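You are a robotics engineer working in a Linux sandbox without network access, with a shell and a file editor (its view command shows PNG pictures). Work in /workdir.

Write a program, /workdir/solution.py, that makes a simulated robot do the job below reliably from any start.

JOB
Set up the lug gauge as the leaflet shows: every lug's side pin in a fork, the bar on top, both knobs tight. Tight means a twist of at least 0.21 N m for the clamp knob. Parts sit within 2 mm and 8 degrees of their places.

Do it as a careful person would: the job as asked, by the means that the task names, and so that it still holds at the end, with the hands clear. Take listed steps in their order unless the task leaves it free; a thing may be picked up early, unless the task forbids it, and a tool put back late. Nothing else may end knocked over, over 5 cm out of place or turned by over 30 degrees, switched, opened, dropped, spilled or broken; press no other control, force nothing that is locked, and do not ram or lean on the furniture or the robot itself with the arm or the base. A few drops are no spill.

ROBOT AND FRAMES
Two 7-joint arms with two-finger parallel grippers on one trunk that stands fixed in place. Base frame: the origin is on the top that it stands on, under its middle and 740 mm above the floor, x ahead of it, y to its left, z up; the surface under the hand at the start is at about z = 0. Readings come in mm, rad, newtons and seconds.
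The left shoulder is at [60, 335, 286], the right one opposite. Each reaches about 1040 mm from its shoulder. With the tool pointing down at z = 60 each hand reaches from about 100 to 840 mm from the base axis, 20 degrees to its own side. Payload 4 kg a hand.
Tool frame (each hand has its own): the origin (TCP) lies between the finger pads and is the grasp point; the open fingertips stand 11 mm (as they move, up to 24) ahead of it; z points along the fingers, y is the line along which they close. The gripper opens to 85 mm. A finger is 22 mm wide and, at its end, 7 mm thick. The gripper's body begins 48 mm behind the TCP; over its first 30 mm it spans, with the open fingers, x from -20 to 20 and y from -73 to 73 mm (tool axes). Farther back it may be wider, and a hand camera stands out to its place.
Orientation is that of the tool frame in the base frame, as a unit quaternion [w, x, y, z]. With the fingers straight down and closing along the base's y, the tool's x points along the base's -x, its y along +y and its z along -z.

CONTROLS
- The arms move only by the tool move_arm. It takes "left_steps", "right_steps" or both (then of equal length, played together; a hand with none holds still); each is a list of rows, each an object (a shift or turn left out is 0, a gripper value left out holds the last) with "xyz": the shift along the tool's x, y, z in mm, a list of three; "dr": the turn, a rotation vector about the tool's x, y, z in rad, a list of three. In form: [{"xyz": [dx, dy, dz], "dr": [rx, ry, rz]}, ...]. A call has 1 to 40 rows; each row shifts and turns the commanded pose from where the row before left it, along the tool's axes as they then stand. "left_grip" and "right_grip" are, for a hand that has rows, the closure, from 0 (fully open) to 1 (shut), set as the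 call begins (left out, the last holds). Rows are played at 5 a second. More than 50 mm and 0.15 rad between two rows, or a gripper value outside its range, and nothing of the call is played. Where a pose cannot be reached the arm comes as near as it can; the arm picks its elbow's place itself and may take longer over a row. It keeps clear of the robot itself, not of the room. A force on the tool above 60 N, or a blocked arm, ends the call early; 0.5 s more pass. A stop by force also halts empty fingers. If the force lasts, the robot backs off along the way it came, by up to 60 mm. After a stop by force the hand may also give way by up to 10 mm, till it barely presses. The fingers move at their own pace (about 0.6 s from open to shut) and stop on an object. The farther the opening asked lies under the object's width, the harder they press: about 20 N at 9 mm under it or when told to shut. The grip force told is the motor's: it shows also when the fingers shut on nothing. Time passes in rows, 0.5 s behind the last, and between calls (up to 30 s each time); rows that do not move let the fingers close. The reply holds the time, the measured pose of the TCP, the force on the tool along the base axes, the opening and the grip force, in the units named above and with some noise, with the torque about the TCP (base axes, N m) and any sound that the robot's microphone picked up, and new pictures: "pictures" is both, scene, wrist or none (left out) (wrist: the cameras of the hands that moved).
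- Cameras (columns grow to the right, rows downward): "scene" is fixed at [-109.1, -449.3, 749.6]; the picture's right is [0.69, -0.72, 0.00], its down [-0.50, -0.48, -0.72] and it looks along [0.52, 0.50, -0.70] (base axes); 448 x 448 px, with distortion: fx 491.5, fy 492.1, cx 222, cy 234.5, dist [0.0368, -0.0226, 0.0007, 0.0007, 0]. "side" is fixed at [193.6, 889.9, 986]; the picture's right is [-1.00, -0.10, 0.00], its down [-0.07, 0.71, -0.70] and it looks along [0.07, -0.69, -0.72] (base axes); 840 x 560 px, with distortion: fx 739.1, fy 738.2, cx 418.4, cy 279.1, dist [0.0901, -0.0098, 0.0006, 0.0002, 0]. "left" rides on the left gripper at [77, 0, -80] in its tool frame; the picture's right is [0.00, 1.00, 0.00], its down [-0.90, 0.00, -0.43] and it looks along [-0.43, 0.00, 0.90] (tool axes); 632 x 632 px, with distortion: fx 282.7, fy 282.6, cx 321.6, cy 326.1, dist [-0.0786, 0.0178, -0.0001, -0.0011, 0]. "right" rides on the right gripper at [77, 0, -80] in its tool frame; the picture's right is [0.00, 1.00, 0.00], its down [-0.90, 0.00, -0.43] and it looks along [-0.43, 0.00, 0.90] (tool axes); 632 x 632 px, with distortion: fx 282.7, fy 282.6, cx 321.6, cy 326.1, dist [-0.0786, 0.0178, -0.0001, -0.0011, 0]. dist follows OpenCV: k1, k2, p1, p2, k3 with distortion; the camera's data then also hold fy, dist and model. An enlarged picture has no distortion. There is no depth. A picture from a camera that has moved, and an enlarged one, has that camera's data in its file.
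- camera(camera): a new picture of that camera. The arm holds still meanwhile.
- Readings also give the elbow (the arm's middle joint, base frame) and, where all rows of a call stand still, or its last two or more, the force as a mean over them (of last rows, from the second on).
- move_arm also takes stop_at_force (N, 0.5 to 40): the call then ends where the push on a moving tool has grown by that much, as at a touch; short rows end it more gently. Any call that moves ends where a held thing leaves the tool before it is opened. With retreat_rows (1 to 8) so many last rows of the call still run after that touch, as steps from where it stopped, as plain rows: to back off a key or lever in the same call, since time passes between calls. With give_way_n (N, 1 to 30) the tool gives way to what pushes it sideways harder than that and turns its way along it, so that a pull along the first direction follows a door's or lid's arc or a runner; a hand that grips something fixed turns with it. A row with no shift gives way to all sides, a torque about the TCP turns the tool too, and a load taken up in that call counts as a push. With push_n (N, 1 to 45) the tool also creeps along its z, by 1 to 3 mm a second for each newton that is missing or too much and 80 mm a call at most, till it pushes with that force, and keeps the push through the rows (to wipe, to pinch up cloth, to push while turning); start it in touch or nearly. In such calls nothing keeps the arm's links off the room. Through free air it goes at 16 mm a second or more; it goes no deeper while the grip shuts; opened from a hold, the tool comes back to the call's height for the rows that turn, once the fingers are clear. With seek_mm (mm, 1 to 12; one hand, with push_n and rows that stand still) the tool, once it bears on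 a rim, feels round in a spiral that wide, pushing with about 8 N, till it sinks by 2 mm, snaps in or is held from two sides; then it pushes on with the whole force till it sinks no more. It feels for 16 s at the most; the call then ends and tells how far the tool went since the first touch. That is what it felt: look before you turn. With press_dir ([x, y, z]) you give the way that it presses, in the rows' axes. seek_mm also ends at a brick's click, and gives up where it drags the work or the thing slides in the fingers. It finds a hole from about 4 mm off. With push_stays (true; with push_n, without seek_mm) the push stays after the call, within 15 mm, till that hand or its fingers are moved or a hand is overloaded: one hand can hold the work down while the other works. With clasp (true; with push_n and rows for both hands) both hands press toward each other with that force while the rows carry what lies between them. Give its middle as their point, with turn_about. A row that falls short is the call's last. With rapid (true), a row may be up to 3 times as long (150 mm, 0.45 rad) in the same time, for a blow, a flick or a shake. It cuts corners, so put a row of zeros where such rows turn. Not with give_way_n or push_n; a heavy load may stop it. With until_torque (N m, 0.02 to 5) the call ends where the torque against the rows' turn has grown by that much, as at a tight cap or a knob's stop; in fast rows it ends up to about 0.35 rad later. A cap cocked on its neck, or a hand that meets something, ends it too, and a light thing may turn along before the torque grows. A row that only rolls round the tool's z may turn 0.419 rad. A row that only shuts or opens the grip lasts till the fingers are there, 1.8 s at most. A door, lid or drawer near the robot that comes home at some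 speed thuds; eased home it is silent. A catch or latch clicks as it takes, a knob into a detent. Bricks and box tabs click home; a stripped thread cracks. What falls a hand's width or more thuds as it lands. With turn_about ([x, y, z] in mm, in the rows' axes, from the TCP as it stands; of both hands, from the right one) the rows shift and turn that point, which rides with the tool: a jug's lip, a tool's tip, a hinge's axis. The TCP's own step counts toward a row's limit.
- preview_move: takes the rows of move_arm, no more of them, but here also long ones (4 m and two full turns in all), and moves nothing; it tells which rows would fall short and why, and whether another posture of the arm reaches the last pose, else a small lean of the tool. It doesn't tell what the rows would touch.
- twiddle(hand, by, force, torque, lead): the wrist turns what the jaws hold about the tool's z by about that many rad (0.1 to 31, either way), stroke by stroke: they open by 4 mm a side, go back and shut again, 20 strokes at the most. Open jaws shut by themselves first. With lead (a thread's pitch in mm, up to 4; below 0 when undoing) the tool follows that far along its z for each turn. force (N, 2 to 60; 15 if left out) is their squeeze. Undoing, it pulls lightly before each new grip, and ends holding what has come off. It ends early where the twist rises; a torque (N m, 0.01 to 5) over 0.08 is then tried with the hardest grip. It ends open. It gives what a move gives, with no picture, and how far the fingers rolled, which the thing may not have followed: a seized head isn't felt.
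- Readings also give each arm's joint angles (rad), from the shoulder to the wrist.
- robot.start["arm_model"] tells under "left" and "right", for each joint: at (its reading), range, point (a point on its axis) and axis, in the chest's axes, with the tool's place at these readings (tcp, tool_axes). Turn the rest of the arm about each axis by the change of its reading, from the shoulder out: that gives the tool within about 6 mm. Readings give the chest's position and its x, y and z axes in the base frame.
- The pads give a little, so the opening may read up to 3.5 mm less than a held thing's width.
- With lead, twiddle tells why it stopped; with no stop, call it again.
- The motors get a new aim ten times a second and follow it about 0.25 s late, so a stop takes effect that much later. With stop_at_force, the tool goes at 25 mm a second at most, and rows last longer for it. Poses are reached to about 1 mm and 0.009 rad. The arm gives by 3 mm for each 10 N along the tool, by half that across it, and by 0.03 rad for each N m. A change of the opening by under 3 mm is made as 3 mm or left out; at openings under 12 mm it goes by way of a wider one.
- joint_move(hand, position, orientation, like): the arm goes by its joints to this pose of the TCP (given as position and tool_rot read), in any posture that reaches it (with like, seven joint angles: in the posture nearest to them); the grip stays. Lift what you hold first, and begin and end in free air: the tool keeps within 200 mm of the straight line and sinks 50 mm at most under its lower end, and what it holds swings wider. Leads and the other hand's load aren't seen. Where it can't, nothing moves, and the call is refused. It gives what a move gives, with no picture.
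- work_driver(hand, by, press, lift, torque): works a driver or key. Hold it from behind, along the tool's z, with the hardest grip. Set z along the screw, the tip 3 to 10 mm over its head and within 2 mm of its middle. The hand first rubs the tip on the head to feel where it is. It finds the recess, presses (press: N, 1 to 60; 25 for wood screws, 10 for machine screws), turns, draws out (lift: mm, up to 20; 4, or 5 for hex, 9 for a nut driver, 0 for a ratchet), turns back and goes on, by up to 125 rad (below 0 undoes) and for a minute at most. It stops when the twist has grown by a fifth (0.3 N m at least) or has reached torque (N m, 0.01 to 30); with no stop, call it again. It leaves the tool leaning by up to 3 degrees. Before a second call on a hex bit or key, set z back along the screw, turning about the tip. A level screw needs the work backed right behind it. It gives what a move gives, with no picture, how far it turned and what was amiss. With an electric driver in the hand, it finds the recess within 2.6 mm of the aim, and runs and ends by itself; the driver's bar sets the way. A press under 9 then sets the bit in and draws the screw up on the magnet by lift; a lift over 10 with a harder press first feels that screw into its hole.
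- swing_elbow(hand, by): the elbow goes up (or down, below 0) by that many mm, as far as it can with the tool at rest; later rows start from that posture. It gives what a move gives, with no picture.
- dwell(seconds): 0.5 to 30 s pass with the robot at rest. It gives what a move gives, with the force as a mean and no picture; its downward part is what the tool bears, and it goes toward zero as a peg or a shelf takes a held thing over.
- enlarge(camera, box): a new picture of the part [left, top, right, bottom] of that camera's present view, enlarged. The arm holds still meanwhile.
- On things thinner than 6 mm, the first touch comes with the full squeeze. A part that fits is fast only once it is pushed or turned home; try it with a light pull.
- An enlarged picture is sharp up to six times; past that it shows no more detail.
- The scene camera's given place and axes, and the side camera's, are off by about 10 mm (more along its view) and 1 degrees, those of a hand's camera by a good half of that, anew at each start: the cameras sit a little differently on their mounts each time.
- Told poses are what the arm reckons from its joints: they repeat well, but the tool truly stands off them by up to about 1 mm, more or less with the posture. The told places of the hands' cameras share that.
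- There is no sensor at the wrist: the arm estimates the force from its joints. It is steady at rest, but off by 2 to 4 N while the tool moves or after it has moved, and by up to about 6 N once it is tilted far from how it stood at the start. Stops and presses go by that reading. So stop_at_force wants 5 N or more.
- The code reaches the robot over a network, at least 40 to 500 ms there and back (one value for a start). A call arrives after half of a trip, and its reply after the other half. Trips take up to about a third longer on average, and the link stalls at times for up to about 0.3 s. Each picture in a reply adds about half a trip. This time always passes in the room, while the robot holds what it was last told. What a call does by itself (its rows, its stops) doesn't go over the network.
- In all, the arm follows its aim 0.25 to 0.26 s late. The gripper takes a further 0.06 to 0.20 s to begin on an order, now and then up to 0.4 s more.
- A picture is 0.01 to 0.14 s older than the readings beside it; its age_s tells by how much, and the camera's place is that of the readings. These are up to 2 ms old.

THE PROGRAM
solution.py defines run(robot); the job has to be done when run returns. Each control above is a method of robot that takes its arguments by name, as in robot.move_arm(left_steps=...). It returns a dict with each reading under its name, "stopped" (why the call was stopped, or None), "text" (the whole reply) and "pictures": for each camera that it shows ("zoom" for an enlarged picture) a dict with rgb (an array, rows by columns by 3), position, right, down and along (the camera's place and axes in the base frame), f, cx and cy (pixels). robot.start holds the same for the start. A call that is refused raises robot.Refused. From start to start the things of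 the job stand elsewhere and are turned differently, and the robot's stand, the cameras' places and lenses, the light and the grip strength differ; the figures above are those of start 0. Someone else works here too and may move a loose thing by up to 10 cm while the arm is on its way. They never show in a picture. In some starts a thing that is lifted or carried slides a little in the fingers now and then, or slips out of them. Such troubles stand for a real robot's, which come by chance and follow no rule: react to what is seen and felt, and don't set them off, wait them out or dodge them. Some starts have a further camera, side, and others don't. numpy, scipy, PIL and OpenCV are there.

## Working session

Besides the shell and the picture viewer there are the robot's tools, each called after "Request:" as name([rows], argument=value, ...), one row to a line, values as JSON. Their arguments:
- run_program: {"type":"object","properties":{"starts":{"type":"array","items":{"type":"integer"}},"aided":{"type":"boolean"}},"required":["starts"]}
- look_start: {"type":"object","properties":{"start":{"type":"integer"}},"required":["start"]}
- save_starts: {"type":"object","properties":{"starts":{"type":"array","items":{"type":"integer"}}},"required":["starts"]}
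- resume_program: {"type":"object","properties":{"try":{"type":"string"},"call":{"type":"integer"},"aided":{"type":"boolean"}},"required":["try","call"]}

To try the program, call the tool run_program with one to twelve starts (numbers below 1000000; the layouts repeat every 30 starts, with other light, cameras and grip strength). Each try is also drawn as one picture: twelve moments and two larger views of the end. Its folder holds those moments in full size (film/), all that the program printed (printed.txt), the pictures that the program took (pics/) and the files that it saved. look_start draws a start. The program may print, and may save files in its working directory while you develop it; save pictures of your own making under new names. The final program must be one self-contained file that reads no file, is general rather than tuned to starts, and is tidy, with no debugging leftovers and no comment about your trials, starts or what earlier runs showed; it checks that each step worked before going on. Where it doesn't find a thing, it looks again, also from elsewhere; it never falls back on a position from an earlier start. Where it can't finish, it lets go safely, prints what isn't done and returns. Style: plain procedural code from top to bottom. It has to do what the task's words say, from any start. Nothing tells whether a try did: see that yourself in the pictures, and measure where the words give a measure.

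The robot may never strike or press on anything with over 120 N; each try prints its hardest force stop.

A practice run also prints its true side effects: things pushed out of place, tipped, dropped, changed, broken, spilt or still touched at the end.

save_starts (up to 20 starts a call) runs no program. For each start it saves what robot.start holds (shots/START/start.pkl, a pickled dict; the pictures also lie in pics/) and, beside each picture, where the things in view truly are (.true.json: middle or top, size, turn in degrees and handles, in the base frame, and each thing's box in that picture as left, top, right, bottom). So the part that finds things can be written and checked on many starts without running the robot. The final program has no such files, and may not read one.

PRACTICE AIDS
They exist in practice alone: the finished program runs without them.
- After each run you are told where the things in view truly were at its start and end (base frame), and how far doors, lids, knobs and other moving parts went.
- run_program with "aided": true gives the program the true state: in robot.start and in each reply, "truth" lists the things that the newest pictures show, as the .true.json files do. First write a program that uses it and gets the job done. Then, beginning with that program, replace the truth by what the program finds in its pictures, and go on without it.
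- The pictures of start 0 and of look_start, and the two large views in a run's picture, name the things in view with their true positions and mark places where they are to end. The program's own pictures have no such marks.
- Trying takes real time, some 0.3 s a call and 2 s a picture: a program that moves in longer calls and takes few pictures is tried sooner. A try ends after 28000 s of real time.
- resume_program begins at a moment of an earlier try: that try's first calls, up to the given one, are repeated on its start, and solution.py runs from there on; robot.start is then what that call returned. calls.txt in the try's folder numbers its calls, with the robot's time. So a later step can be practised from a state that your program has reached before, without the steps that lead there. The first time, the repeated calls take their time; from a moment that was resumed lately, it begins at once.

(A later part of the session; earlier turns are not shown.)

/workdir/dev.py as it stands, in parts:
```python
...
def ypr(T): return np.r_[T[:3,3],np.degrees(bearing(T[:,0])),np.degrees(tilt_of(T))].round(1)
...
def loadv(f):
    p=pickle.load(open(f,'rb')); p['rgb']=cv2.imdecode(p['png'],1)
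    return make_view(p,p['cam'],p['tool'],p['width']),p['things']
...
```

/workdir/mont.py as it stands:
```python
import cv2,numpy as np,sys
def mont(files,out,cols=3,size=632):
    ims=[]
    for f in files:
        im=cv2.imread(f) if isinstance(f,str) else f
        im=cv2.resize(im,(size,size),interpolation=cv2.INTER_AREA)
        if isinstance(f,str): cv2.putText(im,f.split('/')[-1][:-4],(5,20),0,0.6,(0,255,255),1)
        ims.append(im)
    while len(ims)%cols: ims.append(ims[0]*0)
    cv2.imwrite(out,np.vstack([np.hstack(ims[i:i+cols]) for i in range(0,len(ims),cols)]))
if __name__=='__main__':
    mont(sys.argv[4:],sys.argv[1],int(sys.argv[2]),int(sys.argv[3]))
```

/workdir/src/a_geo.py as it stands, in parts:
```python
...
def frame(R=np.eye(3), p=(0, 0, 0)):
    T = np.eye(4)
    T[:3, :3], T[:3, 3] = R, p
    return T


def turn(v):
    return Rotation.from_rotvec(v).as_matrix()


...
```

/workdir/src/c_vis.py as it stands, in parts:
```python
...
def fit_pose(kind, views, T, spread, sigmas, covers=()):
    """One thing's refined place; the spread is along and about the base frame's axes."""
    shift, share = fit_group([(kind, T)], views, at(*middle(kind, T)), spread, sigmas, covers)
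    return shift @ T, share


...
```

```bash
cd /workdir && cat src/f_survey.py src/z_dev.py; cat pl.py; cat lg.sh; cat dev.py; ls runs | tail -30
```

```text
# ---------------------------------------------------------------- calibration and survey

def straighten(pic):
    """The picture without lens distortion."""
    def matrix(fy):
        return np.array([[pic['f'], 0, pic['cx']], [0, fy, pic['cy']], [0, 0, 1]])
    rgb = cv2.undistort(pic['rgb'], matrix(pic.get('fy', pic['f'])), np.array(pic['dist']), None, matrix(pic['f']))
    return dict(pic, rgb=rgb)


def pad_terms(views, first):
    """Terms that lay the finger pads on the views; x[first:first + 6] moves the camera on its mount."""
    return [(PADS[side], v, lambda x, T=inv(v['cam']) @ v['tool'] @ at(0, side * v['width'] / 2, tip_z(v['width'])):
             inv(step_of(x[first:first + 6])) @ T, ()) for v in views for side in PADS]


def skew_camera(job, hand, x, views):
    job['skew'][hand] = job['skew'][hand] @ step_of(x)
    for view in views:
        view['cam'] = view['cam'] @ step_of(x)


def calibrate_on_fingers(job):
    """Finds how each hand's camera truly sits, from its own fingers open and nearly shut."""
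    views = {hand: [view_of(job, hand, straighten(job['lens'][hand]))] for hand in HANDS}
    play(job, {hand: [job['aim'][hand]] * 4 for hand in HANDS}, 21)
    shifts = grid(np.arange(-18, 19), np.arange(-18, 19), np.arange(-32, 33, 2))
    spread = [8, 8, 12, 0.012, 0.012, 0.012]
    for hand in HANDS:
        views[hand].append(picture(job, hand, put(tool_of(job, hand), [0, 0, 5]), 32))
        terms = pad_terms(views[hand], 0)
        scores = sum(shift_scores(pad, view, pose(np.zeros(6)), -shifts) for pad, view, pose, _ in terms)
        fits = []
        for _ in range(6):
            best = shifts[scores.argmax()]
            scores[norm(shifts - best, axis=1) < 2.5] = -1
            fits.append(fit(terms, np.r_[best, 0, 0, 0], spread, [0.7, 0.4, 0.25]))
        x, share = fit(terms, max(fits, key=lambda f: f[1])[0], spread, [0.2, 0.12, 0.12])
        log('fingers', hand, x[:3], np.degrees(x[3:]), share)  # DBG
        skew_camera(job, hand, x, views[hand])
    return views


def calibrate_on_board(job, finger_views, views):
    """Refines the cameras' places together with the board and the base, which lie level."""
    terms = []
    for k, hand in enumerate(HANDS):
        terms += pad_terms(finger_views[hand], 6 * k)
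        for view in views[hand]:
            for j, kind in ((12, 'board'), (15, 'base')):
                def pose(x, k=k, j=j, cam=view['cam'], T=job[kind]):
                    return inv(cam @ step_of(x[6 * k:6 * k + 6])) @ T @ at(x[j], x[j + 1], x[18], x[j + 2])
                covers = [(MODELS['base'], job['base'], 0.0)] if kind == 'board' else []
                terms.append((MODELS[kind], view, pose, view['covers'] + covers))
    spread = 2 * [3, 3, 3, 0.02, 0.02, 0.02] + 2 * [5, 5, 0.05] + [3]
    x, share = fit(terms, np.zeros(19), spread, [1.5, 1, 0.6, 0.4, 0.25, 0.15, 0.15])
    log('board cal', x, share)  # DBG
    for k, hand in enumerate(HANDS):
        skew_camera(job, hand, x[6 * k:6 * k + 6], views[hand])
    for j, kind in ((12, 'board'), (15, 'base')):
        job[kind] = job[kind] @ at(x[j], x[j + 1], x[18], x[j + 2])


def overview(job, round_):
    """Views of the whole table from both hands; each round looks from other places."""
    x, y = [(310, 0), (270, 50), (370, -50), (230, -30)][round_ % 4]
    views = {hand: [] for hand in HANDS}
    for hand in HANDS:
        if tool_of(job, hand)[2, 3] < 250:
            play(job, {hand: route(job, hand, [at(z=200 - tool_of(job, hand)[2, 3]) @ tool_of(job, hand)])})
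        raise_elbow(job, hand)
    for station in (500, 290, 80):
        goals = {'left': upright(x, y + station, 320), 'right': upright(x, y + station - 420, 320)}
        play(job, {hand: route(job, hand, [goals[hand]]) for hand in HANDS}, FULL_WIDTH)
        for hand in HANDS:
            size = job['lens'][hand]['rgb'].shape[0]
            views[hand].append(enlarged(job, hand, [size / 6, 0, size * 5 / 6, size * 2 / 3]))
    return views


def level_guesses(kind, views, centre, z):
    """Rough places for the board or the base, lying level with its origin at the height z."""
    found = search(kind, views, centre, 330, 4, orientations(3, 180), [0], 2, (20, np.pi))
    return [at(*T[:2, 3], z, bearing(T[:, 0]) + flip) for flip in (0, np.pi) for _, T in found]


def fit_level(kind, views, guesses, sigmas, parts=()):
    """The best level place for the board or the base; parts on it are fitted along."""
    fits = []
    for T in guesses:
        shift, share = fit_group([(kind, T)] + [(k, T @ seat) for k, seat in parts], views, T,
                                 [5, 5, 1.5, 1e-4, 1e-4, 0.1], sigmas)
        fits.append((shift @ T, share))
    T, share = max(fits, key=lambda f: f[1])
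    log(kind, ypr(T), [round(f[1], 2) for f in fits])  # DBG
    if share < 0.26:
        raise Trouble(f'the {kind} was not found')
    return T


def study_base(job):
    """Fixes the base's place by a close look, and also the way it faces as long as it is bare."""
    views = look_twice(job, job['base'][:3, 3], 165)
    guesses = [job['base'] @ at(x, y) for x, y in grid((-2.5, 2.5), (-3, 0, 3))]
    T = fit_level('base', views, guesses, [2, 1.3, 0.8, 0.5], job['placed'])
    job['base'] = fit_level('base', views, [T] if job['placed'] else [T, T @ at(yaw=np.pi)], [0.5, 0.3, 0.2], job['placed'])
    dbg('base', views, [('base', job['base'])])  # DBG


def on_base(job):
    """The base and the parts that have been set, as (kind, place)."""
    return [('base', job['base'])] + [(kind, job['base'] @ seat) for kind, seat in job['placed']]


def in_seats(job, kind, P):
    """Which of the points lie where a part of this kind has been set."""
    return np.any([norm((P - middle(k, T))[:, :2], axis=1) < 9 * (k == kind) for k, T in on_base(job)], axis=0)


def doubt(job, kind, P):
    """What speaks against a loose part at each point: far off the board, on the leaflet, in the robot or the base."""
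    Q = put(inv(job['board']), P) * [1, 1, 0]
    barred = (norm(P[:, :2], axis=1) < 100) | ((np.abs(Q[:, 0]) < 300) & (Q[:, 1] > 165)) | in_seats(job, kind, P)
    barred |= (np.abs(put(inv(job['base']), P) - [0, 0, -16]) < [144, 35, 16]).all(1)
    return barred + 0.002 * np.maximum(0, gap_to(BOARD_SLAB, Q) - 60)


def survey(job):
    """Looks over the table for the board, the base and the parts that are still to be set."""
    by_hand = overview(job, job['surveys'])
    job['surveys'] += 1
    views, coarse = by_hand['left'] + by_hand['right'], [3, 2, 1.2, 0.7]
    if job['finger_views']:
        job['board'] = fit_level('board', views, level_guesses('board', views, (320, 50, 10 + MODELS['board']['mid'][2]), 10), coarse)
    x, y, level = job['board'][:3, 3]
    guesses = level_guesses('base', views, (x, y, level + 32), level + 16)
    if job['placed']:
        guesses = [T for T in [job['base']] + guesses if T[:, 0] @ job['base'][:, 0] > 0]
    job['base'] = fit_level('base', views, guesses, coarse, job['placed'])
    if job['finger_views']:
        calibrate_on_board(job, job['finger_views'], by_hand)
        job['finger_views'] = None
    study_base(job)
    for kind in dict(steps_left(job)):
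        count, z = {'red': (2, 8), 'white': (4, 8), 'bar': (3, 14)}.get(kind, (14, 7))
        covers = [(BOARD_PADS, job['board'], 0.0), (MODELS['base'], job['base'], 0.0)] if kind == 'white' else []
        areas = [((x, y, level + z), 520, count, covers)]
        if job['surveys'] > 1:
            areas.append((put(job['base'], [0, 0, 14]), 165, count // 2, ()))
        job['loose'][kind] = sight(kind, views, areas, lambda P: doubt(job, kind, P))
        log('survey', kind, [middle(kind, T).round().astype(int).tolist() for T in job['loose'][kind][:5]])  # DBG


import pickle, time, traceback
cv2.setNumThreads(1)
np.set_printoptions(precision=2, suppress=True, linewidth=200)
DEV = {'calls': 0, 'n': 0, 'ims': []}
def log(*a):
    with open('log.txt', 'a') as f: print(*a, file=f)
def ypr(T): return np.r_[T[:3, 3], np.degrees(bearing(T[:, 0])), np.degrees(tilt_of(T))].round(1)
def dbg(name, views, things):
    for v in views:
        im = v['rgb'][..., ::-1].copy()
        for kind, T in things:
            T = inv(v['cam']) @ T; m = MODELS[kind]; i = seen_edges(m, v, T, v['covers'])
            for u in pixels(v, put(T, m['P'][i])): cv2.circle(im, tuple((u * 16).round().astype(int)), 12, (0, 255, 0), -1, cv2.LINE_AA, 4)
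        DEV['n'] += 1
        cv2.imwrite(f"d{DEV['n']:03d}_{name}_{things[0][0]}.jpg", im)
        pickle.dump({'png': cv2.imencode('.png', v['rgb'])[1], 'f': v['f'], 'cx': v['c'][0], 'cy': v['c'][1], 'cam': v['cam'], 'tool': v['tool'], 'width': v['width'], 'things': things},
                    open(f"d{DEV['n']:03d}_{name}_{things[0][0]}.pkl", 'wb'))
def mark(job, name, **more):
    log('mark', name, DEV['calls'], 'd', DEV['n'])
    pickle.dump(({k: v for k, v in job.items() if k != 'robot'}, more), open(f"mark{DEV['calls']}.pkl", 'wb'))
class Counting:
    def __init__(self, robot): self._r = robot
    def __getattr__(self, k):
        a = getattr(self._r, k)
        if k in ('start', 'Refused'): return a
        def call(**kw):
            DEV['calls'] += 1
            return a(**kw)
        return call
def resume_persist(job):
    real = take_stock
    def once(job): globals()['take_stock'] = real
    globals()['take_stock'] = once
    persist(job)
_run = run
def run(robot):
    t = time.time()
    try:
        if RESUME:
            name = min(RESUME, key=lambda m: abs(pickle.load(open(m, 'rb'))[0]['now']['time_s'] - robot.start['time_s'])); log(name, robot.start['time_s'])
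            job, more = pickle.load(open(name, 'rb')); job['robot'] = Counting(robot); DEV['calls'] = int(name.split('mark')[-1][:-4])
            (globals().get('experiment') or resume_persist)(job, **more)
        else:
            _run(Counting(robot))
    except SystemExit:
        pass
    except Exception:
        log(traceback.format_exc()); print(traceback.format_exc()[-300:])
    log('END', DEV['calls'], 'calls', round(time.time() - t), 's real', round(time.process_time()), 's cpu')
exec(open('/workdir/dev.py').read())
LOG=[]
def log(*a): LOG.append(' '.join(map(str,a)))
def reachable(*a): return True
def take_turn(job,h): job['hand']=h
def tool_of(job,h): return upright(360,300*HANDS[h],260)
def mkjob(s):
    d=pickle.load(open(f'data/{s}.pkl','rb')); t={x['name']:x for x in d['truth']}
    def lev(n,z): c=t[n]['centre']; return at(c[0],c[1],z,np.radians(t[n]['yaw']))
    job={'board':lev('gauge kit board',10),'base':lev('gauge base',26),'placed':[],'hand':'left','wary':0,'loose':{k:[] for k in HOLDS}}
    for k,T,q,_ in pickle.load(open(f'data/pose{s}.pkl','rb')): job['loose'][k].append(T)
    if s==21:
        S=pickle.load(open('data/side21.pkl','rb')); S=S[0] if isinstance(S,tuple) else S
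        job['loose']['black']=[S if norm((middle('black',S)-middle('black',U))[:2])<15 else U for U in job['loose']['black']]
    job['loose']['bar']=[lev('gauge bar',t['gauge bar']['centre'][2]-5)]
    return job
def goals_of(job,kind,seat):
    return [job['base']@seat@at(yaw=a) for a in {'bar':(0,np.pi),'knob':np.arange(12)*np.pi/6}.get(kind,(0,))]
def one(s):
    job=mkjob(s); out=[]
    for kind,seat in STEPS:
        T=job['loose'][kind].pop(0); t0=time.time()
        for k in range(3):
            o=pick_options(job,kind,T); p=plan_carry(job,kind,T,o,goals_of(job,kind,seat))
            if p:
                if p['cost']>6 or k: out.append(f"{s} {kind} {ypr(T)} {LOG[-1]} {time.time()-t0:.0f}s")
                break
            p=plan_aside(job,kind,T,o)
            out.append(f"{s} {kind} {ypr(T)} ASIDE {p and LOG[-1]} -> {p and ypr(p['goal'])} {time.time()-t0:.0f}s")
            if not p: break
            T=p['goal']
            if tilt_of(T)<0.5: T=at(*T[:2,3],10,bearing(T[:,0]))
        job['placed'].append((kind,seat))
    return out
if __name__=='__main__':
    with Pool(2) as P:
        for o in P.imap(one,[int(a) for a in sys.argv[1:]] or range(30)): print(*o,sep='\n',end='\n' if o else '',flush=True)
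#!/bin/bash
# lg.sh RUN FROMPATTERN N
grep -A$3 -m1 -- "$2" runs/$1/log.txt | grep -v "^chest\|^right_\|^left_\|^[a-z]* joints allow\|shares\|^stopped\|^STOP" | sed -e "s/\['time_s: /t/; s/\"[a-z]* joints allow[^\"]*\"//; s/stopped in row 3 (.* hand): it sank and bears again, or is held from two sides; the commanded pose is now the measured one/SANK/" | cut -c1-${4:-220}
import os
os.environ['OMP_NUM_THREADS']=os.environ['OPENBLAS_NUM_THREADS']='1'
import glob,pickle,time,sys
for _f in sorted(glob.glob('/workdir/src/[a-y]_*.py')): exec(compile(open(_f).read(),_f,'exec'))
cv2.setNumThreads(1)
from mont import mont
from multiprocessing import Pool
np.set_printoptions(precision=2,suppress=True,linewidth=200)
def load(s):
    d=pickle.load(open(f'/workdir/data/{s}.pkl','rb'))
    for p in d['views']: p.update(make_view(p,p['cam'],p['tool'],p['width']))
    d['survey']=[v for v in d['views'] if v['tag']=='survey']
    return d
def draw(v,items,scale=1,crop=None):
    im=cv2.resize(v['rgb'][...,::-1],None,fx=scale,fy=scale,interpolation=cv2.INTER_CUBIC).copy()
    for model,T in items:
        T=inv(v['cam'])@T; i=seen_edges(model,v,T,v['covers'])
        for u in (pixels(v,put(T,model['P'][i]))+.5)*scale-.5: cv2.circle(im,tuple((u*16).round().astype(int)),10,(0,255,0),-1,cv2.LINE_AA,4)
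    return im
def ypr(T): return np.r_[T[:3,3],np.degrees(bearing(T[:,0])),np.degrees(tilt_of(T))].round(1)
NAME={'board':'gauge kit board','base':'gauge base','bar':'gauge bar','red':'nest block','white':'nest block','gold':'plated lug','black':'plated lug','knob':'clamp knob'}
def loadv(f):
    p=pickle.load(open(f,'rb')); p['rgb']=cv2.imdecode(p['png'],1)
    return make_view(p,p['cam'],p['tool'],p['width']),p['things']
import json
def first_survey(run):
    m=sorted(glob.glob(f'/workdir/runs/{run}/mark*.pkl'),key=lambda f:int(f.split('mark')[-1][:-4]))[0]
    job=pickle.load(open(m,'rb'))[0]; views=[]
    for k,f in enumerate(sorted(glob.glob(f'/workdir/runs/{run}/pics/*_zoom.png'))[2:8]):
        p=json.load(open(f[:-3]+'json')); p['rgb']=cv2.imread(f)[...,::-1].copy(); h=('left','right')[k%2]; told=told_place(p)
        views.append(make_view(p,told@job['skew'][h],told@inv(job['mount'][h]),85.2))
    return job,views
032_start65
032_start66
032_start67
032_start68
032_start72
032_start80
032_start81
033_start104
033_start110
033_start69
033_start70
033_start71
033_start73
033_start75
033_start76
033_start77
033_start78
033_start79
033_start82
034_start104
035_start83
035_start84
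035_start85
035_start86
035_start87
035_start88
035_start89
035_start90
035_start91
035_start92
```

```bash
cd /workdir && grep -n "DROP\|TROUBLE\|=====\|mark" runs/035_start90/log.txt | cut -c1-150; ./lg.sh 035_start90 "DROP gold" 130 200 | grep -v "survey\|^base\|settle" | head -110
```

```text
20:mark step 21 d 2
21:===== red 36.9
33:mark step 45 d 8
34:===== white 107.8
52:mark step 70 d 14
53:===== gold 148.2
59:DROP gold [-112.2  -80.2   73.    30.5    0.4]
60:TROUBLE test drop gold 173.6
73:mark step 107 d 20
74:===== gold 232.4
86:mark step 128 d 26
87:===== gold 263.0
93:DROP gold [-62.9  12.2  74.6 -97.    0.1]
94:TROUBLE test drop gold 298.0
107:mark step 166 d 32
108:===== gold 357.4
123:mark step 194 d 40
124:===== black 396.0
136:mark step 215 d 46
137:===== black 424.7
152:mark step 239 d 52
153:===== black 457.3
165:mark step 260 d 58
166:===== bar 485.9
171:TROUBLE a gold part has left its seat 494.8
182:mark step 290 d 66
183:===== gold 548.5
190:TROUBLE the part or its seat is not as expected 567.8
202:mark step 327 d 73
203:===== gold 626.7
224:TROUBLE the gold part did not go into its seat 676.4
235:mark step 373 d 82
236:===== gold 726.9
248:TROUBLE the gold part did not go into its seat 754.8
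259:mark step 417 d 91
260:===== bar 810.0
263:TROUBLE a gold part has left its seat 818.6
274:mark step 445 d 97
275:===== gold 874.7
301:TROUBLE the part is not between the fingers 957.1
DROP gold [-112.2  -80.2   73.    30.5    0.4]
TROUBLE test drop gold 173.6
seated [0.5  0.28 0.1 ] [-0.04  0.03  0.08] 0.26
mark step 107 d 20
===== gold 232.4
close gold left [259.1  84.4  11.  -66.7   0.2] 0.52
plan left 2.7 pitch 0 tcp [ 0.   2.5 30.1] open 17 twist 1.3 -0.7 span 328.0
pregrasp [ 0.37  1.05 -0.27] [ 0.05 -0.44  0.03] 0.69
  press [-0.4   0.07 -0.11] [-5. -2.  2.] [-0.2, -0.9, -0.6]
grip 9.9 27.2 [0.1, -0.9, -0.2]
hover 20 held [-0.06  0.1  -0.26] [ 0.25 -0.23 -0.08] 0.63 base [-0.78  1.41 -0.8 ] 0.16 0.58 9.9
hover 8 held [-0.23  0.01  0.28] [ 0.13 -0.09 -0.05] 0.62 base [ 0.03  0.18 -0.05] -0.02 0.69 9.9
  press [ 0.3  -0.5  -0.88] [-1.  4. -3.] [-1.1, 0.5, 3.8]
lack 0.88
seated [-0.36  0.3   0.36] [0.13 0.22 0.12] 0.57
mark step 128 d 26
===== gold 263.0
close gold left [384.9 192.8  14.4  88.6   1.3] 0.52
plan right 3.5 pitch 0 tcp [ 0.   2.5 30.1] open 17 twist -1.06 0.66 span 623.0
pregrasp [0.42 0.81 0.02] [ 0.51  0.3  -0.32] 0.73
  press [ 0.55 -0.82  1.25] [-2.  1.  4.] [0.4, -0.2, -0.7]
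grip 9.9 27.8 [0.4, -0.1, -0.4]
DROP gold [-62.9  12.2  74.6 -97.    0.1]
TROUBLE test drop gold 298.0
seated [ 0.27 -0.15  0.07] [-0.23  0.35 -0.52] 0.72
mark step 166 d 32
===== gold 357.4
close gold right [345.3  30.   39.6 179.6   0.7] 0.62
close gold right [254.5 133.   11.1  98.9   1.1] 0.64
plan right 2.7 pitch 0 tcp [ 0.   2.5 30.1] open 17 twist -1.04 0.62 span 507.0
pregrasp [-0.08 -0.38 -0.09] [-0.23  0.15 -0.21] 0.72
  press [-0.62  0.57 -0.39] [ 2. -4.  4.] [-2.1, 0.4, 1.3]
grip 9.9 27.8 [-1.8, 0.1, 1.8]
hover 20 held [-0.54  0.07  0.14] [-0.03 -0.86 -0.01] 0.66 base [-0.49  0.19 -0.29] 0.2 0.67 9.9
hover 8 held [ 0.07 -0.   -0.08] [-0.01 -0.06 -0.  ] 0.68 base [-0.05  0.05 -0.09] 0.01 0.64 9.9
  press [ 0.16  0.3  -0.5 ] [-1. -1. -0.] [-1.2, -2.3, 2.5]
lack 0.49
seated [-0.39 -0.19  0.02] [-0.13  0.29  0.1 ] 0.63
mark step 194 d 40
===== black 396.0
close black right [ 270.9 -219.4   15.1 -174.1    0.3] 0.65
plan right 3.7 pitch 0 tcp [ 0.  -2.5 30.1] open 17 twist 1.16 0.76 span 250.0
pregrasp [-0.15  0.39 -0.04] [ 0.13 -0.    0.01] 0.72
  press [ 0.33  0.31 -0.06] [ 1. -4. -4.] [0.8, -1.1, 0.6]
grip 9.9 27.6 [-0.9, -0.6, 1.1]
hover 20 held [-0.05  0.04  0.17] [ 0.16 -0.57  0.12] 0.72 base [-0.54 -0.21 -0.51] 0.15 0.67 9.9
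hover 8 held [-0.03 -0.    0.04] [0.11 0.06 0.01] 0.69 base [-0.07  0.05  0.12] 0.07 0.67 9.9
  press [-0.13  0.5  -0.05] [-4. -7. -1.] [-1.2, -0.2, 0.6]
lack 0.06
seated [-0.35  0.26  0.32] [-0.16  0.15  0.23] 0.69
mark step 215 d 46
===== black 424.7
close black right [ 332.2 -223.6   15.   159.9    0.2] 0.7
plan right 2.7 pitch 0 tcp [ 0.  -2.5 30.1] open 17 twist 0.82 0.82 span 303.0
pregrasp [ 0.13  0.38 -0.04] [ 0.02 -0.05  0.08] 0.72
  press [-0.3  -0.56 -0.52] [-1. -7.  4.] [0.3, 0.3, -0.1]
grip 9.9 28.1 [0.9, -0.3, -0.1]
hover 20 held [-1.03  0.04 -0.24] [ 0.21 -0.62  0.01] 0.73 base [-0.57  0.06 -0.24] -0.01 0.64 9.9
hover 8 held [-0.02  0.01  0.02] [ 0.08 -0.    0.05] 0.7 base [ 0.23 -0.12  0.19] 0.02 0.61 9.9
  press [-0.44 -0.44  0.05] [-4. -2.  3.] [1.1, 1.6, -1.0]
lack -0.04
seated [0.15 0.35 0.2 ] [-0.07  0.17 -0.13] 0.67
mark step 239 d 52
===== black 457.3
close black right [ 382.6 -208.6   15.2  137.4    0.3] 0.69
plan right 2.7 pitch 0 tcp [ 0.  -2.5 30.1] open 17 twist 0.45 0.88 span 355.0
pregrasp [-0.28  0.15  0.01] [0.05 0.04 0.01] 0.74
  press [ 0.07 -0.22  0.63] [ 4. -2.  1.] [-1.2, 0.5, -1.2]
grip 9.9 28.2 [-1.0, 0.5, -0.9]
hover 20 held [-0.12  0.05  0.45] [-0.01 -0.06  0.03] 0.72 base [-0.54 -0.02 -0.2 ] -0.05 0.64 9.9
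hover 8 held [ 0.   -0.02 -0.  ] [ 0.04 -0.12  0.12] 0.71 base [ 0.1  -0.08 -0.19] 0.05 0.59 9.9
  press [ 0.15  0.01 -0.37] [1. 1. 2.] [-0.7, -0.1, 2.1]
lack 0.37
seated [-0.12  0.18  0.05] [ 0.24  0.29 -0.19] 0.65
mark step 260 d 58
===== bar 485.9
close bar right [423.2 -20.3  18.5  90.    0.2] 0.81
seated [-0.13 -0.01 -0.24] [-0.32  0.1  -0.11] 0.66
seated [0.29 0.2  0.07] [-0.02  0.35  0.37] 0.66
seated [ 0.31 -0.05 -0.31] [-2.25 -0.49 -3.14] 0.32
TROUBLE a gold part has left its seat 494.8
seated [ 0.41 -0.39  0.19] [-2.92  0.99 -0.88] 0.38
mark step 290 d 66
===== gold 548.5
close gold right [341.5  63.3  39.2 173.8   0.9] 0.63
plan right 4.0 pitch 0 tcp [ 0.   2.5 31.8] open 17 twist 0.51 0.63 span 489.0
pregrasp [ 0.03  0.11 -0.31] [ 0.05  0.1  -0.09] 0.7
  press [ 0.14 -0.06  0.25] [ 0. -3. -2.] [0.7, 0.0, 0.3]
grip 9.9 27.6 [1.6, 0.4, -0.1]
hover 20 held [ 0.08  0.05 -1.68] [  0.03 -15.57  -0.18] 0.65 base [ 2.15 -2.19  0.4 ] -0.42 0.18 9.9
```

```bash
cd /workdir && grep -n "rise\|twiddle\|TROUBLE\|mark clamp\|DROP" runs/035_start85/log.txt | cut -c1-220 | head -40; ls runs/035_start85/*rise*.jpg
```

```text
27:DROP red [-55.   -2.5  53.9  -0.    0. ]
28:TROUBLE test drop red 98.0
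76:TROUBLE the part is no longer where it was 251.7
95:DROP gold [-120.3  -84.1   74.4  -50.6    0.4]
96:TROUBLE test drop gold 345.2
172:DROP black [162.4 -18.6  73.5 -69.8   0.1]
173:TROUBLE test drop black 602.4
229:DROP knob [-30.8  22.4  74.6 137.4   0.1]
230:TROUBLE test drop knob 813.6
236:rise right - [-0.01  0.   -2.7 ] 0.18 bar [-0.13 -0.12  0.2 ] 0.74 852.9
251:rise left - [-0.2   0.22  7.8 ] 0.6 bar [-0.54 -0.07  0.5 ] 0.74 915.3
265:rise left + [-0.38 -0.01  2.51] 0.53 bar [0.49 0.2  0.34] 0.71 951.6
266:mark clamp 453 d 103
267:rise left + [-0.35 -0.02  2.48] 0.53 bar [-0.    0.03  0.38] 0.71 954.1
271:twiddle 5.9 0.15 [ 0.78 -0.53  1.36] ['time_s: 982.8', 'fingers rolled: 5.934', 'strokes: 3']
272:rise left - [-0.33 -0.07  7.66] 0.58 bar [-0.5  -0.33  0.5 ] 0.75 991.1
276:twiddle 18.0 0.15 [ 0.32 -1.16  2.99] ['time_s: 1060.9', 'fingers rolled: 17.104', 'strokes: 6']
277:rise left - [-0.32 -0.07  4.29] 0.56 bar [0.38 0.08 0.51] 0.74 1076.9
279:twiddle 15.0 0.15 [ 0.24 -0.67  3.22] ['time_s: 1142.2', 'fingers rolled: 15.045', 'strokes: 6']
280:rise left + [-0.32  0.    1.25] 0.52 bar [0.33 0.21 0.31] 0.71 1149.6
282:twiddle 2.2 0.15 [ 0.47 -0.77 -0.58] ['time_s: 1161.7', 'fingers rolled: 2.199', 'strokes: 2']
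283:rise left - [-0.31 -0.07  1.31] 0.54 bar [-0.47 -0.16  0.47] 0.76 1168.2
285:twiddle 2.2 0.15 [ 0.38 -0.43  0.64] ['time_s: 1180.2', 'fingers rolled: 2.199', 'strokes: 2']
286:rise left - [-0.33 -0.08  0.81] 0.54 bar [ 0.11 -0.15  0.44] 0.77 1186.4
290:twiddle 2.2 0.15 [-0.23 -0.78  0.94] ['time_s: 1200.9', 'fingers rolled: 2.199', 'strokes: 2']
291:rise left + [-0.3   0.03  0.92] 0.49 bar [0.35 0.07 0.19] 0.73 1207.5
293:twiddle 2.2 0.15 [-0.02 -0.51  0.5 ] ['time_s: 1219.3', 'fingers rolled: 2.199', 'strokes: 2']
294:rise left + [-0.31  0.01  0.4 ] 0.51 bar [-0.22  0.24  0.31] 0.71 1226.0
298:twiddle 2.2 0.15 [ 0.3  -0.17  0.08] ['time_s: 1240.7', 'fingers rolled: 2.199', 'strokes: 2']
299:rise left - [-0.33 -0.07  0.42] 0.55 bar [-0.17 -0.4   0.56] 0.74 1245.7
301:twiddle 2.2 0.15 [ 0.01 -0.77  0.94] ['time_s: 1257.9', 'fingers rolled: 2.199', 'strokes: 2']
302:rise left - [-0.22 -0.04  0.04] 0.59 bar [-0.02  0.41  0.4 ] 0.74 1264.0
304:twiddle 2.2 0.15 [ 0.13 -0.46  0.27] ['time_s: 1276.0', 'fingers rolled: 2.199', 'strokes: 2']
305:rise left + [ 0.02 -0.01  8.06] 0.18 bar [-1.23  1.62  0.4 ] 0.54 1282.6
306:TROUBLE a knob part has left its seat 1282.6
312:rise left + [ 0.02 -0.    7.95] 0.19 bar [-1.94  1.33  0.4 ] 0.55 1326.5
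332:TROUBLE the arm fell short of its aim 1343.2
346:TROUBLE the base was not found 1366.9
352:rise left + [ 0.    0.01 -2.45] 0.13 bar [-1.58  2.4   0.31] 0.5 1413.5
373:TROUBLE the arm fell short of its aim 1472.8
runs/035_start85/d089_rise_knob.jpg
runs/035_start85/d097_rise_knob.jpg
runs/035_start85/d103_rise_knob.jpg
runs/035_start85/d104_rise_knob.jpg
runs/035_start85/d105_rise_knob.jpg
runs/035_start85/d106_rise_knob.jpg
runs/035_start85/d107_rise_knob.jpg
runs/035_start85/d108_rise_knob.jpg
runs/035_start85/d109_rise_knob.jpg
runs/035_start85/d110_rise_knob.jpg
runs/035_start85/d111_rise_knob.jpg
runs/035_start85/d112_rise_knob.jpg
runs/035_start85/d113_rise_knob.jpg
runs/035_start85/d114_rise_knob.jpg
runs/035_start85/d117_rise_knob.jpg
runs/035_start85/d123_rise_knob.jpg
runs/035_start85/d131_rise_knob.jpg
runs/035_start85/d139_rise_knob.jpg
```

```bash
cd /workdir && python mont.py m1.jpg 3 520 runs/035_start85/d111_rise_knob.jpg runs/035_start85/d114_rise_knob.jpg runs/035_start85/d117_rise_knob.jpg; sed -n 166,302p runs/035_start90/log.txt | grep -v "survey\|^base\|settle\|shares\|^chest\|^right_\|^left_" | cut -c1-170; ls runs/035_start90/d06*.jpg runs/035_start90/d07*.jpg
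```

```text
===== bar 485.9
close bar right [423.2 -20.3  18.5  90.    0.2] 0.81
seated [-0.13 -0.01 -0.24] [-0.32  0.1  -0.11] 0.66
seated [0.29 0.2  0.07] [-0.02  0.35  0.37] 0.66
seated [ 0.31 -0.05 -0.31] [-2.25 -0.49 -3.14] 0.32
TROUBLE a gold part has left its seat 494.8
seated [ 0.41 -0.39  0.19] [-2.92  0.99 -0.88] 0.38
mark step 290 d 66
===== gold 548.5
close gold right [341.5  63.3  39.2 173.8   0.9] 0.63
plan right 4.0 pitch 0 tcp [ 0.   2.5 31.8] open 17 twist 0.51 0.63 span 489.0
pregrasp [ 0.03  0.11 -0.31] [ 0.05  0.1  -0.09] 0.7
  press [ 0.14 -0.06  0.25] [ 0. -3. -2.] [0.7, 0.0, 0.3]
grip 9.9 27.6 [1.6, 0.4, -0.1]
hover 20 held [ 0.08  0.05 -1.68] [  0.03 -15.57  -0.18] 0.65 base [ 2.15 -2.19  0.4 ] -0.42 0.18 9.9
TROUBLE the part or its seat is not as expected 567.8
  press [-0.63  0.11 -1.29] [-5. -1. -0.] [0.6, -0.7, 3.1]
seated [-0.32 -0.26  0.25] [ 1.01  1.58 -0.06] 0.24
mark step 327 d 73
===== gold 626.7
close gold right [ 254.4   -7.8   11.1 -149.7    1. ] 0.57
plan right 2.7 pitch 0 tcp [ 0.   2.5 30.1] open 17 twist 1.07 0.63 span 379.0
pregrasp [-0.49  0.   -0.15] [-0.31  0.42 -0.2 ] 0.7
  press [ 0.09 -0.39 -0.01] [ 0. -3. -3.] [-1.2, 0.8, 0.8]
grip 9.9 28.0 [-1.2, 0.9, 0.9]
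hover 20 held [0.19 0.08 0.02] [ 0.08 -0.46  0.09] 0.64 base [-2.07 -3.69  0.11] 0.45 0.21 9.9
hover 8 held [ 0.23 -0.03 -0.94] [ 1.29  0.02 -0.75] 0.58 base [-3.26  0.24 -0.86] -0.9 0.31 9.9
STOP stopped in row 2 (right hand): the force on the tool changed by as much as was asked; the commanded pose now lies on the row's line, as far along as the tool got 656
  press [-0.06  0.75 -7.12] [-7.  3.  0.] [-1.6, -0.4, 2.9]
lack 7.15
STOP stopped in row 2 (right hand): the force on the tool changed by as much as was asked; the commanded pose now lies on the row's line, as far along as the tool got 658
  press [-0.15  1.14 -6.81] [0. 1. 0.] [-1.4, -0.8, 2.1]
lack 6.9
  feel [ 3.87  3.46 -2.43] [-12.  11.  50.] [-0.7, 2.2, -0.6] stopped in row 3 (right hand): it sank and bears again, or is held from two sides; the commanded pose is now
lack 2.54
seated [-0.43  0.04 -0.05] [-1.31  0.43  0.78] 0.2
TROUBLE the gold part did not go into its seat 676.4
seated [-0.03  0.11  0.29] [ 0.28  0.61 -2.85] 0.41
mark step 373 d 82
===== gold 726.9
close gold right [348.   60.8  41.8 176.2  13.5] 0.65
plan right 2.8 pitch 0 tcp [ 0.   2.5 30.1] open 17 twist 0.69 0.62 span 541.0
pregrasp [ 0.03 -0.01 -0.21] [ 0.3   0.12 -0.03] 0.71
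  press [ 0.22 -0.37  0.17] [ 4.  4. -5.] [-0.5, -0.2, -1.2]
grip 9.9 27.8 [-0.4, -1.0, -0.8]
hover 20 held [0.02 0.08 0.16] [-0.05 -0.16  0.15] 0.64 base [ 0.02 -2.68 -0.03] -2.53 0.26 9.9
hover 8 held [ 0.17 -0.02 -0.56] [ 0.74 -0.07 -0.35] 0.65 base [-0.2   2.23  0.67] 0.13 0.34 9.9
  press [ 0.54  0.48 -2.84] [-1. -0. -3.] [-1.1, 0.8, 7.4]
lack 2.85
seated [-0.66  1.3   0.33] [3.34 1.09 0.88] 0.31
TROUBLE the gold part did not go into its seat 754.8
seated [-0.45 -0.4  -0.59] [-0.91 -3.85 -1.68] 0.48
mark step 417 d 91
===== bar 810.0
close bar right [423.1 -20.3  18.8  90.    0.1] 0.84
seated [ 0.15 -0.58 -0.29] [-1.26 -0.44  2.02] 0.23
TROUBLE a gold part has left its seat 818.6
seated [ 0.12 -0.17  0.03] [ 0.28 -0.16  1.38] 0.22
mark step 445 d 97
===== gold 874.7
close gold right [ 348.3  -20.9   54.1 -175.    99.6] 0.36
close gold right [160.   11.3   1.  175.5   0.7] 0.55
plan right 9.9 pitch 0 tcp [ 4.95  2.5  31.28] open 17 twist 0.0 0.71 span 351.0
pregrasp [-0.35 -0.28 -0.06] [-0.01  0.04 -0.05] 0.66
  press [ 0.01 -0.57 -0.04] [-1. -2. -3.] [-1.9, 0.1, -0.1]
grip 10.5 27.8 [-1.9, 0.2, 1.6]
hover 20 held [-0.33 -0.23 -1.79] [11.85 -1.02  0.3 ] 0.68 base [-1.22 -0.66  0.09] -1.38 0.23 10.5
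hover 8 held [-0.13  0.01  0.36] [-0.4   0.39  0.1 ] 0.63 base [-1.09 -1.49 -0.16] -1.58 0.26 10.5
STOP stopped in row 2 (right hand): the force on the tool changed by as much as was asked; the commanded pose now lies on the row's line, as far along as the tool got 923
  press [ 1.04  2.9  -5.17] [-1.  4.  4.] [-1.4, -1.1, 3.2]
lack 5.72
STOP stopped in row 2 (right hand): the force on the tool changed by as much as was asked; the commanded pose now lies on the row's line, as far along as the tool got 924
  press [ 1.24  3.01 -5.25] [-4.  9.  7.] [1.2, -1.0, 5.9]
lack 6.18
  feel [ 1.93  2.64 -4.1 ] [ 2.  1. 25.] [-3.3, -1.3, 7.5] None ['time_s: 942.0', "right joints allow a turn about the tool's z of: [4.712, -3.665]", 'the right tool went
posture right [0.911, 0.56, -0.087, 2.014, 0.457, 0.499, 0.122] [0.913, 0.56, -0.087, 2.014, 0.457, 0.501, 0.122] None
lack 4.66
  feel [ 1.03  0.47 -5.26] [-17.  13.  36.] [-0.1, 1.0, 1.4] stopped in row 3 (right hand): it sank and bears again, or is held from two sides; the commanded pose is now 
lack 5.26
  feel [-2.07 -1.66 -7.15] [-27.  21.  37.] [0.9, 1.0, 1.0] stopped in row 3 (right hand): the held thing left the tool; the commanded pose is now the measured one ['time
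lack 6.66
TROUBLE the part is not between the fingers 957.1
END 481 calls 2112 s real 328 s cpu
runs/035_start90/d060_close_bar.jpg
runs/035_start90/d061_seated_gold.jpg
runs/035_start90/d062_seated_gold.jpg
runs/035_start90/d063_seated_gold.jpg
runs/035_start90/d064_base_base.jpg
runs/035_start90/d065_base_base.jpg
runs/035_start90/d066_seated_gold.jpg
runs/035_start90/d067_close_gold.jpg
runs/035_start90/d068_close_gold.jpg
runs/035_start90/d069_pre_gold.jpg
runs/035_start90/d070_hover_gold.jpg
runs/035_start90/d071_base_base.jpg
runs/035_start90/d072_base_base.jpg
runs/035_start90/d073_seated_gold.jpg
runs/035_start90/d074_close_gold.jpg
runs/035_start90/d075_close_gold.jpg
runs/035_start90/d076_pre_gold.jpg
runs/035_start90/d077_hover_gold.jpg
runs/035_start90/d078_hover_gold.jpg
runs/035_start90/d079_seated_gold.jpg
```

View /workdir/m1.jpg

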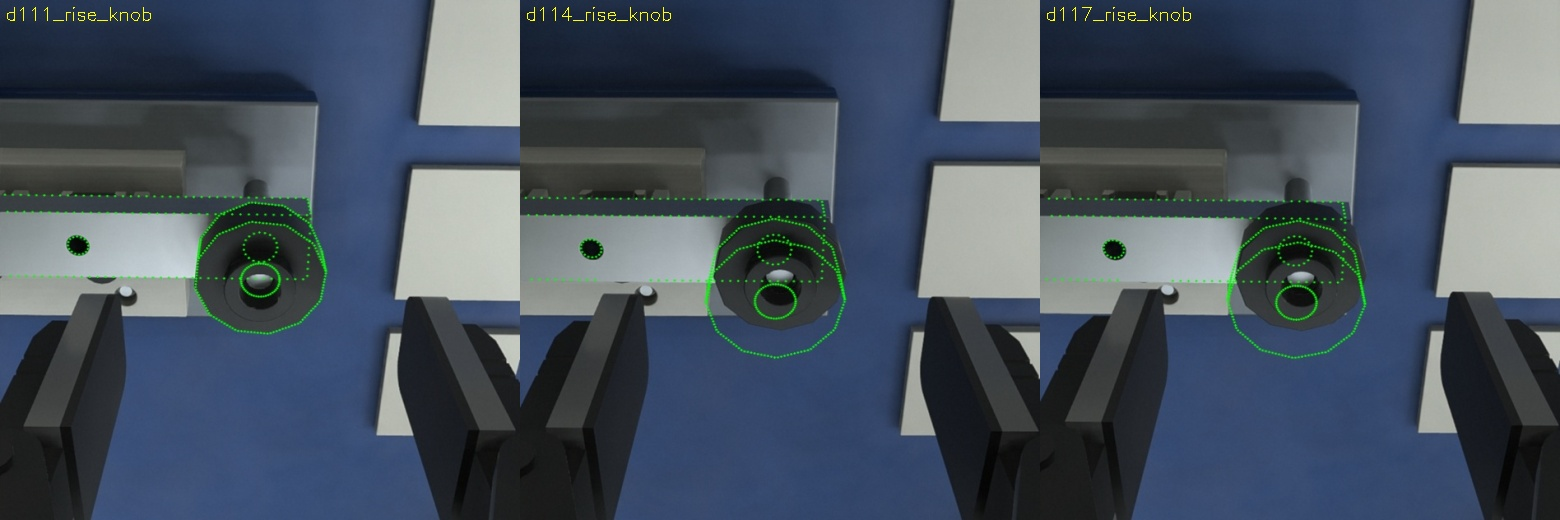

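```bash
cd /workdir && python mont.py m1.jpg 3 520 runs/035_start90/d03[2]_*.jpg runs/035_start90/d040_*.jpg runs/035_start90/d06[346]_*.jpg runs/035_start90/d070*.jpg
```

```text
(no output)
```

View /workdir/m1.jpg

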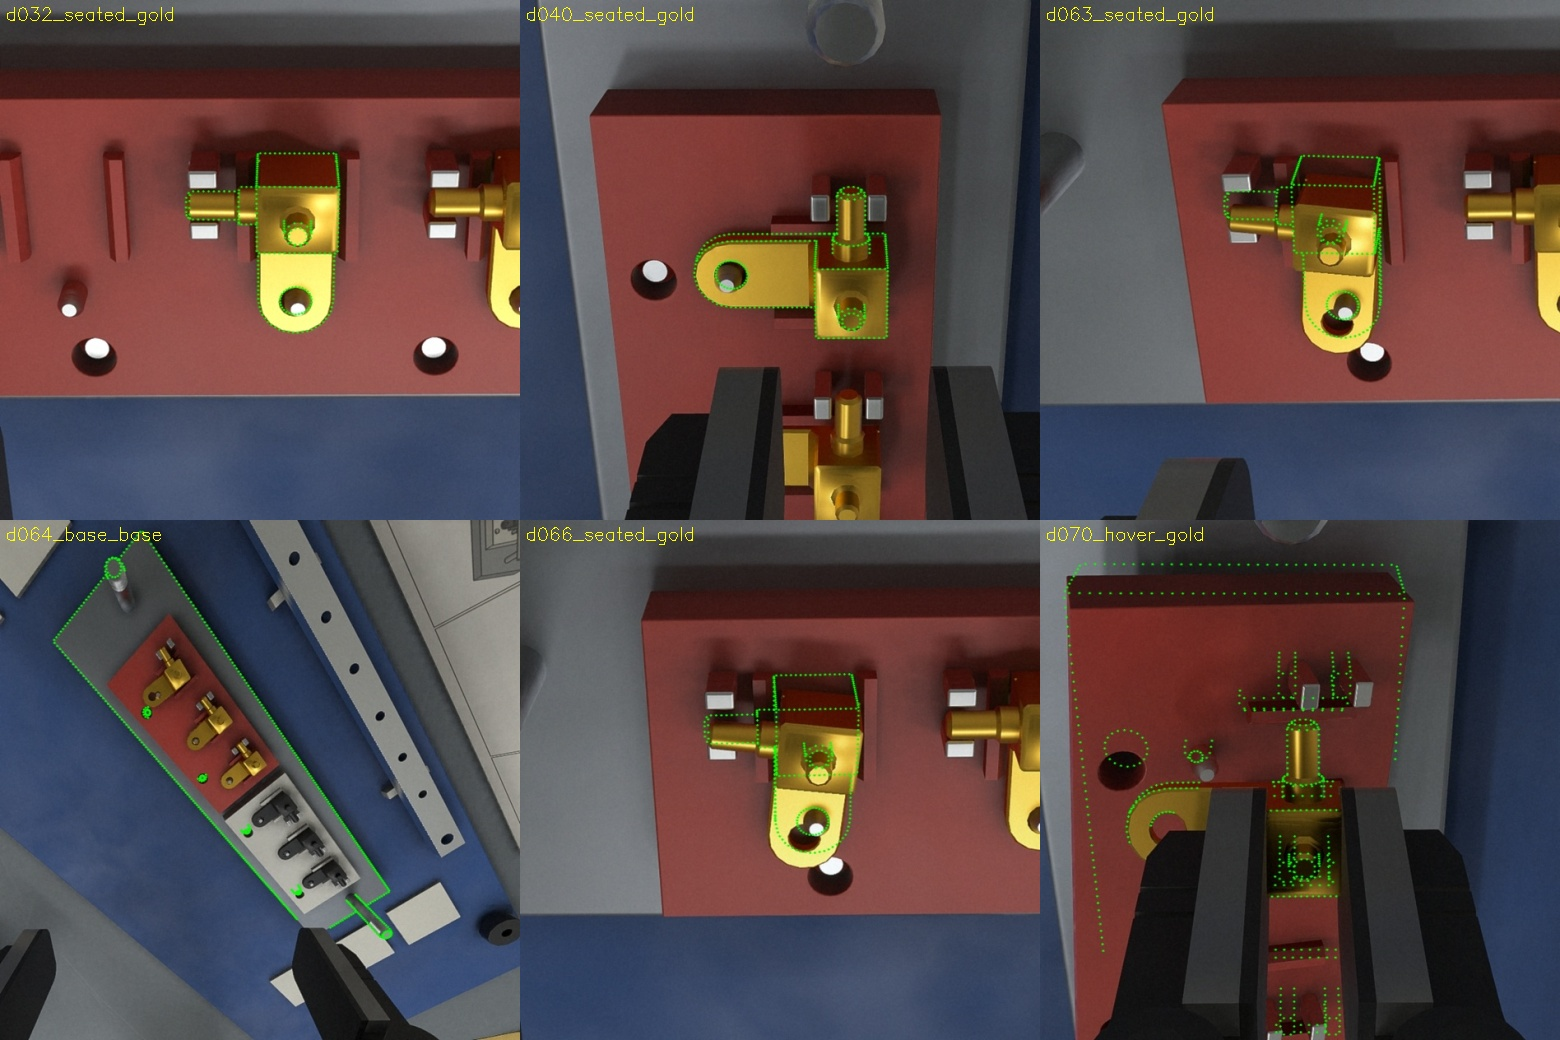

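```bash
cd /workdir && sed -n 229,265p runs/035_start85/log.txt | grep -v "^base\|settle\|shares\|^chest\|^right_\|^left_" | cut -c1-170; ls runs/035_start85/d09*.jpg runs/035_start85/d10[0-3]*.jpg; grep -h "close knob" runs/03[235]_*/log.txt | awk '{print $NF}' | sort -n | tr '\n' ' '
```

```text
DROP knob [-30.8  22.4  74.6 137.4   0.1]
TROUBLE test drop knob 813.6
survey knob [[359, 330, 19], [387, 93, 13], [386, 98, 32], [332, 18, 35], [359, 10, 49]]
rise right - [-0.01  0.   -2.7 ] 0.18 bar [-0.13 -0.12  0.2 ] 0.74 852.9
mark step 401 d 89
===== knob 852.9
close knob right [ 395.3 -291.    31.    -6.9   95.8] 0.15
close knob left [358.  330.3  10.7   3.8   0.6] 0.64
plan left 0.0 pitch 0 tcp [ 0.   0.  29.6] open 38.8 twist -1.22 -1.27 span 302.0
pregrasp [-0.04  0.11 -0.1 ] [-0.35  0.4   0.13] 0.7
  press [-0.36  0.07 -0.78] [ 0. -0. -0.] [-0.9, -0.2, 0.4]
grip 28.8 38.2 [-0.7, 0.0, 0.8]
hover 40 held [-0.44  0.04  0.83] [-0.15  0.86 -0.04] 0.74 base [0.13 0.63 0.51] 0.18 0.55 28.8
hover 19 held [-0.01 -0.    0.03] [-0.06  0.08 -0.  ] 0.75 base [ 0.21 -0.29 -0.12] -0.02 0.56 28.8
STOP stopped in row 2 (left hand): the force on the tool changed by as much as was asked; the commanded pose now lies on the row's line, as far along as the tool got 906.
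  press [-0.68  0.55  0.27] [-3.  4.  1.] [0.5, 0.4, 1.5]
lack -0.25
rise left - [-0.2   0.22  7.8 ] 0.6 bar [-0.54 -0.07  0.5 ] 0.74 915.3
mark step 430 d 97
===== knob 915.3
close knob left [386.5  92.9   5.7   6.6   0.4] 0.56
plan left 0.6 pitch 0 tcp [ 0.   0.  29.6] open 38.8 twist 0.5 -0.84 span 409.0
pregrasp [0.16 0.11 0.02] [-0.41  0.16  0.33] 0.58
  press [ 0.46  0.18 -0.05] [-2.  0. -1.] [-0.8, -0.8, 1.1]
grip 28.8 37.4 [-0.8, -0.8, 1.2]
hover 40 held [-0.49 -0.   -2.42] [-0.05  1.07  0.  ] 0.63 base [0.8  1.04 0.38] 0.1 0.54 28.8
hover 19 held [-0.03  0.    0.01] [-0.07  0.02  0.01] 0.6 base [ 0.14 -1.19  0.46] 0.06 0.63 28.8
  press [-0.3   0.13 -0.66] [ 1. -1.  2.] [0.7, 0.6, 2.3]
lack 0.66
rise left + [-0.38 -0.01  2.51] 0.53 bar [0.49 0.2  0.34] 0.71 951.6
runs/035_start85/d090_close_knob.jpg
runs/035_start85/d091_close_knob.jpg
runs/035_start85/d092_close_knob.jpg
runs/035_start85/d093_close_knob.jpg
runs/035_start85/d094_pre_knob.jpg
runs/035_start85/d095_hover_knob.jpg
runs/035_start85/d096_hover_knob.jpg
runs/035_start85/d097_rise_knob.jpg
runs/035_start85/d098_close_knob.jpg
runs/035_start85/d099_close_knob.jpg
runs/035_start85/d100_pre_knob.jpg
runs/035_start85/d101_hover_knob.jpg
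runs/035_start85/d102_hover_knob.jpg
runs/035_start85/d103_rise_knob.jpg
0.05 0.05 0.06 0.09 0.15 0.15 0.16 0.21 0.21 0.22 0.24 0.25 0.26 0.27 0.27 0.35 0.38 0.44 0.51 0.52 0.56 0.57 0.57 0.57 0.58 0.58 0.58 0.58 0.59 0.59 0.59 0.6 0.6 0.61 0.61 0.61 0.62 0.62 0.62 0.62 0.63 0.63 0.63 0.63 0.63 0.63 0.63 0.64 0.64 0.64 0.64 0.64 0.64 0.64 0.65 0.65 0.65 0.65 0.65 0.65 0.65 0.65 0.65 0.65 0.65 0.65 0.66 0.66 0.66 0.67 0.67 0.67 0.67 0.67 0.67 0.67 0.67 0.67 0.67 0.68 0.68 0.69 0.69 0.69 0.69 0.69 0.7 0.7 0.71 
```

```bash
cd /workdir && cat > t1.py <<'E'
exec(open('/workdir/dev.py').read())
FL=frame(turn([np.pi,0,0]),(0,0,20))
def one(fs):
    vs=[loadv(f) for f in fs]; views=[v for v,_ in vs]; T=vs[0][1][0][1]
    sp=[3,3,3,.3,.3,.3]
    a=fit_pose('knob',views,T,sp,[.4,.25,.15]); b=fit_pose('knob',views,T@FL,sp,[.4,.25,.15])
    return fs[0][14:-15],ypr(T),round(a[1],2),round(b[1],2)
jobs=[]
for r in sorted(glob.glob('/workdir/runs/03[235]_*')):
    fs=sorted(glob.glob(r+'/d*_close_knob.pkl'))
    jobs+=list(zip(fs[::2],fs[1::2]))
with Pool(2) as P:
    R=[o for o in P.map(one,jobs) if o[2]>0.35]
R.sort(key=lambda o:o[2]-o[3])
for o in R[:14]+R[-3:]: print(*o)
print(len(R))
E
python t1.py
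```

```text
035_start91/d111 [ 297.6  268.3   26.5 -163.7   90.1] 0.39 0.57
035_start85/d098 [386.5  92.9   5.7   6.6   0.4] 0.56 0.62
035_start85/d126 [225.9 -58.6  60.5 -78.1   0.8] 0.62 0.65
035_start85/d134 [ 368.2  -36.9   60.2 -119.6    0.7] 0.51 0.54
035_start85/d118 [344.  -97.6  60.4   2.1   0.3] 0.63 0.65
035_start92/d092 [440.  446.5   9.9  88.5   0.5] 0.43 0.28
032_start65/d063 [ 399.1 -336.8    0.3   11.5    0.9] 0.52 0.36
035_start84/d116 [432.7 281.9  10.2  12.1   0.6] 0.57 0.4
032_start80/d063 [ 279.7 -345.8   10.4    9.1    0.3] 0.59 0.42
033_start75/d063 [ 400.5 -333.7   10.3   17.7    0.7] 0.58 0.41
035_start88/d084 [ 421.2 -255.    10.    -3.7    0.8] 0.58 0.41
032_start80/d069 [339.6 285.1   0.5  -4.1   0.8] 0.58 0.4
033_start69/d074 [270.5 445.2  11.   12.    1. ] 0.58 0.4
033_start77/d063 [ 410.1 -286.5   10.2   22.3    0.4] 0.57 0.39
033_start70/d069 [ 369.1 -325.9    9.8    1.2    1.2] 0.67 0.43
033_start76/d071 [ 323.6 -235.9   10.1    2.1    0.8] 0.67 0.43
033_start104/d072 [228.3  40.6  10.4  -1.1   0.6] 0.7 0.44
73
```

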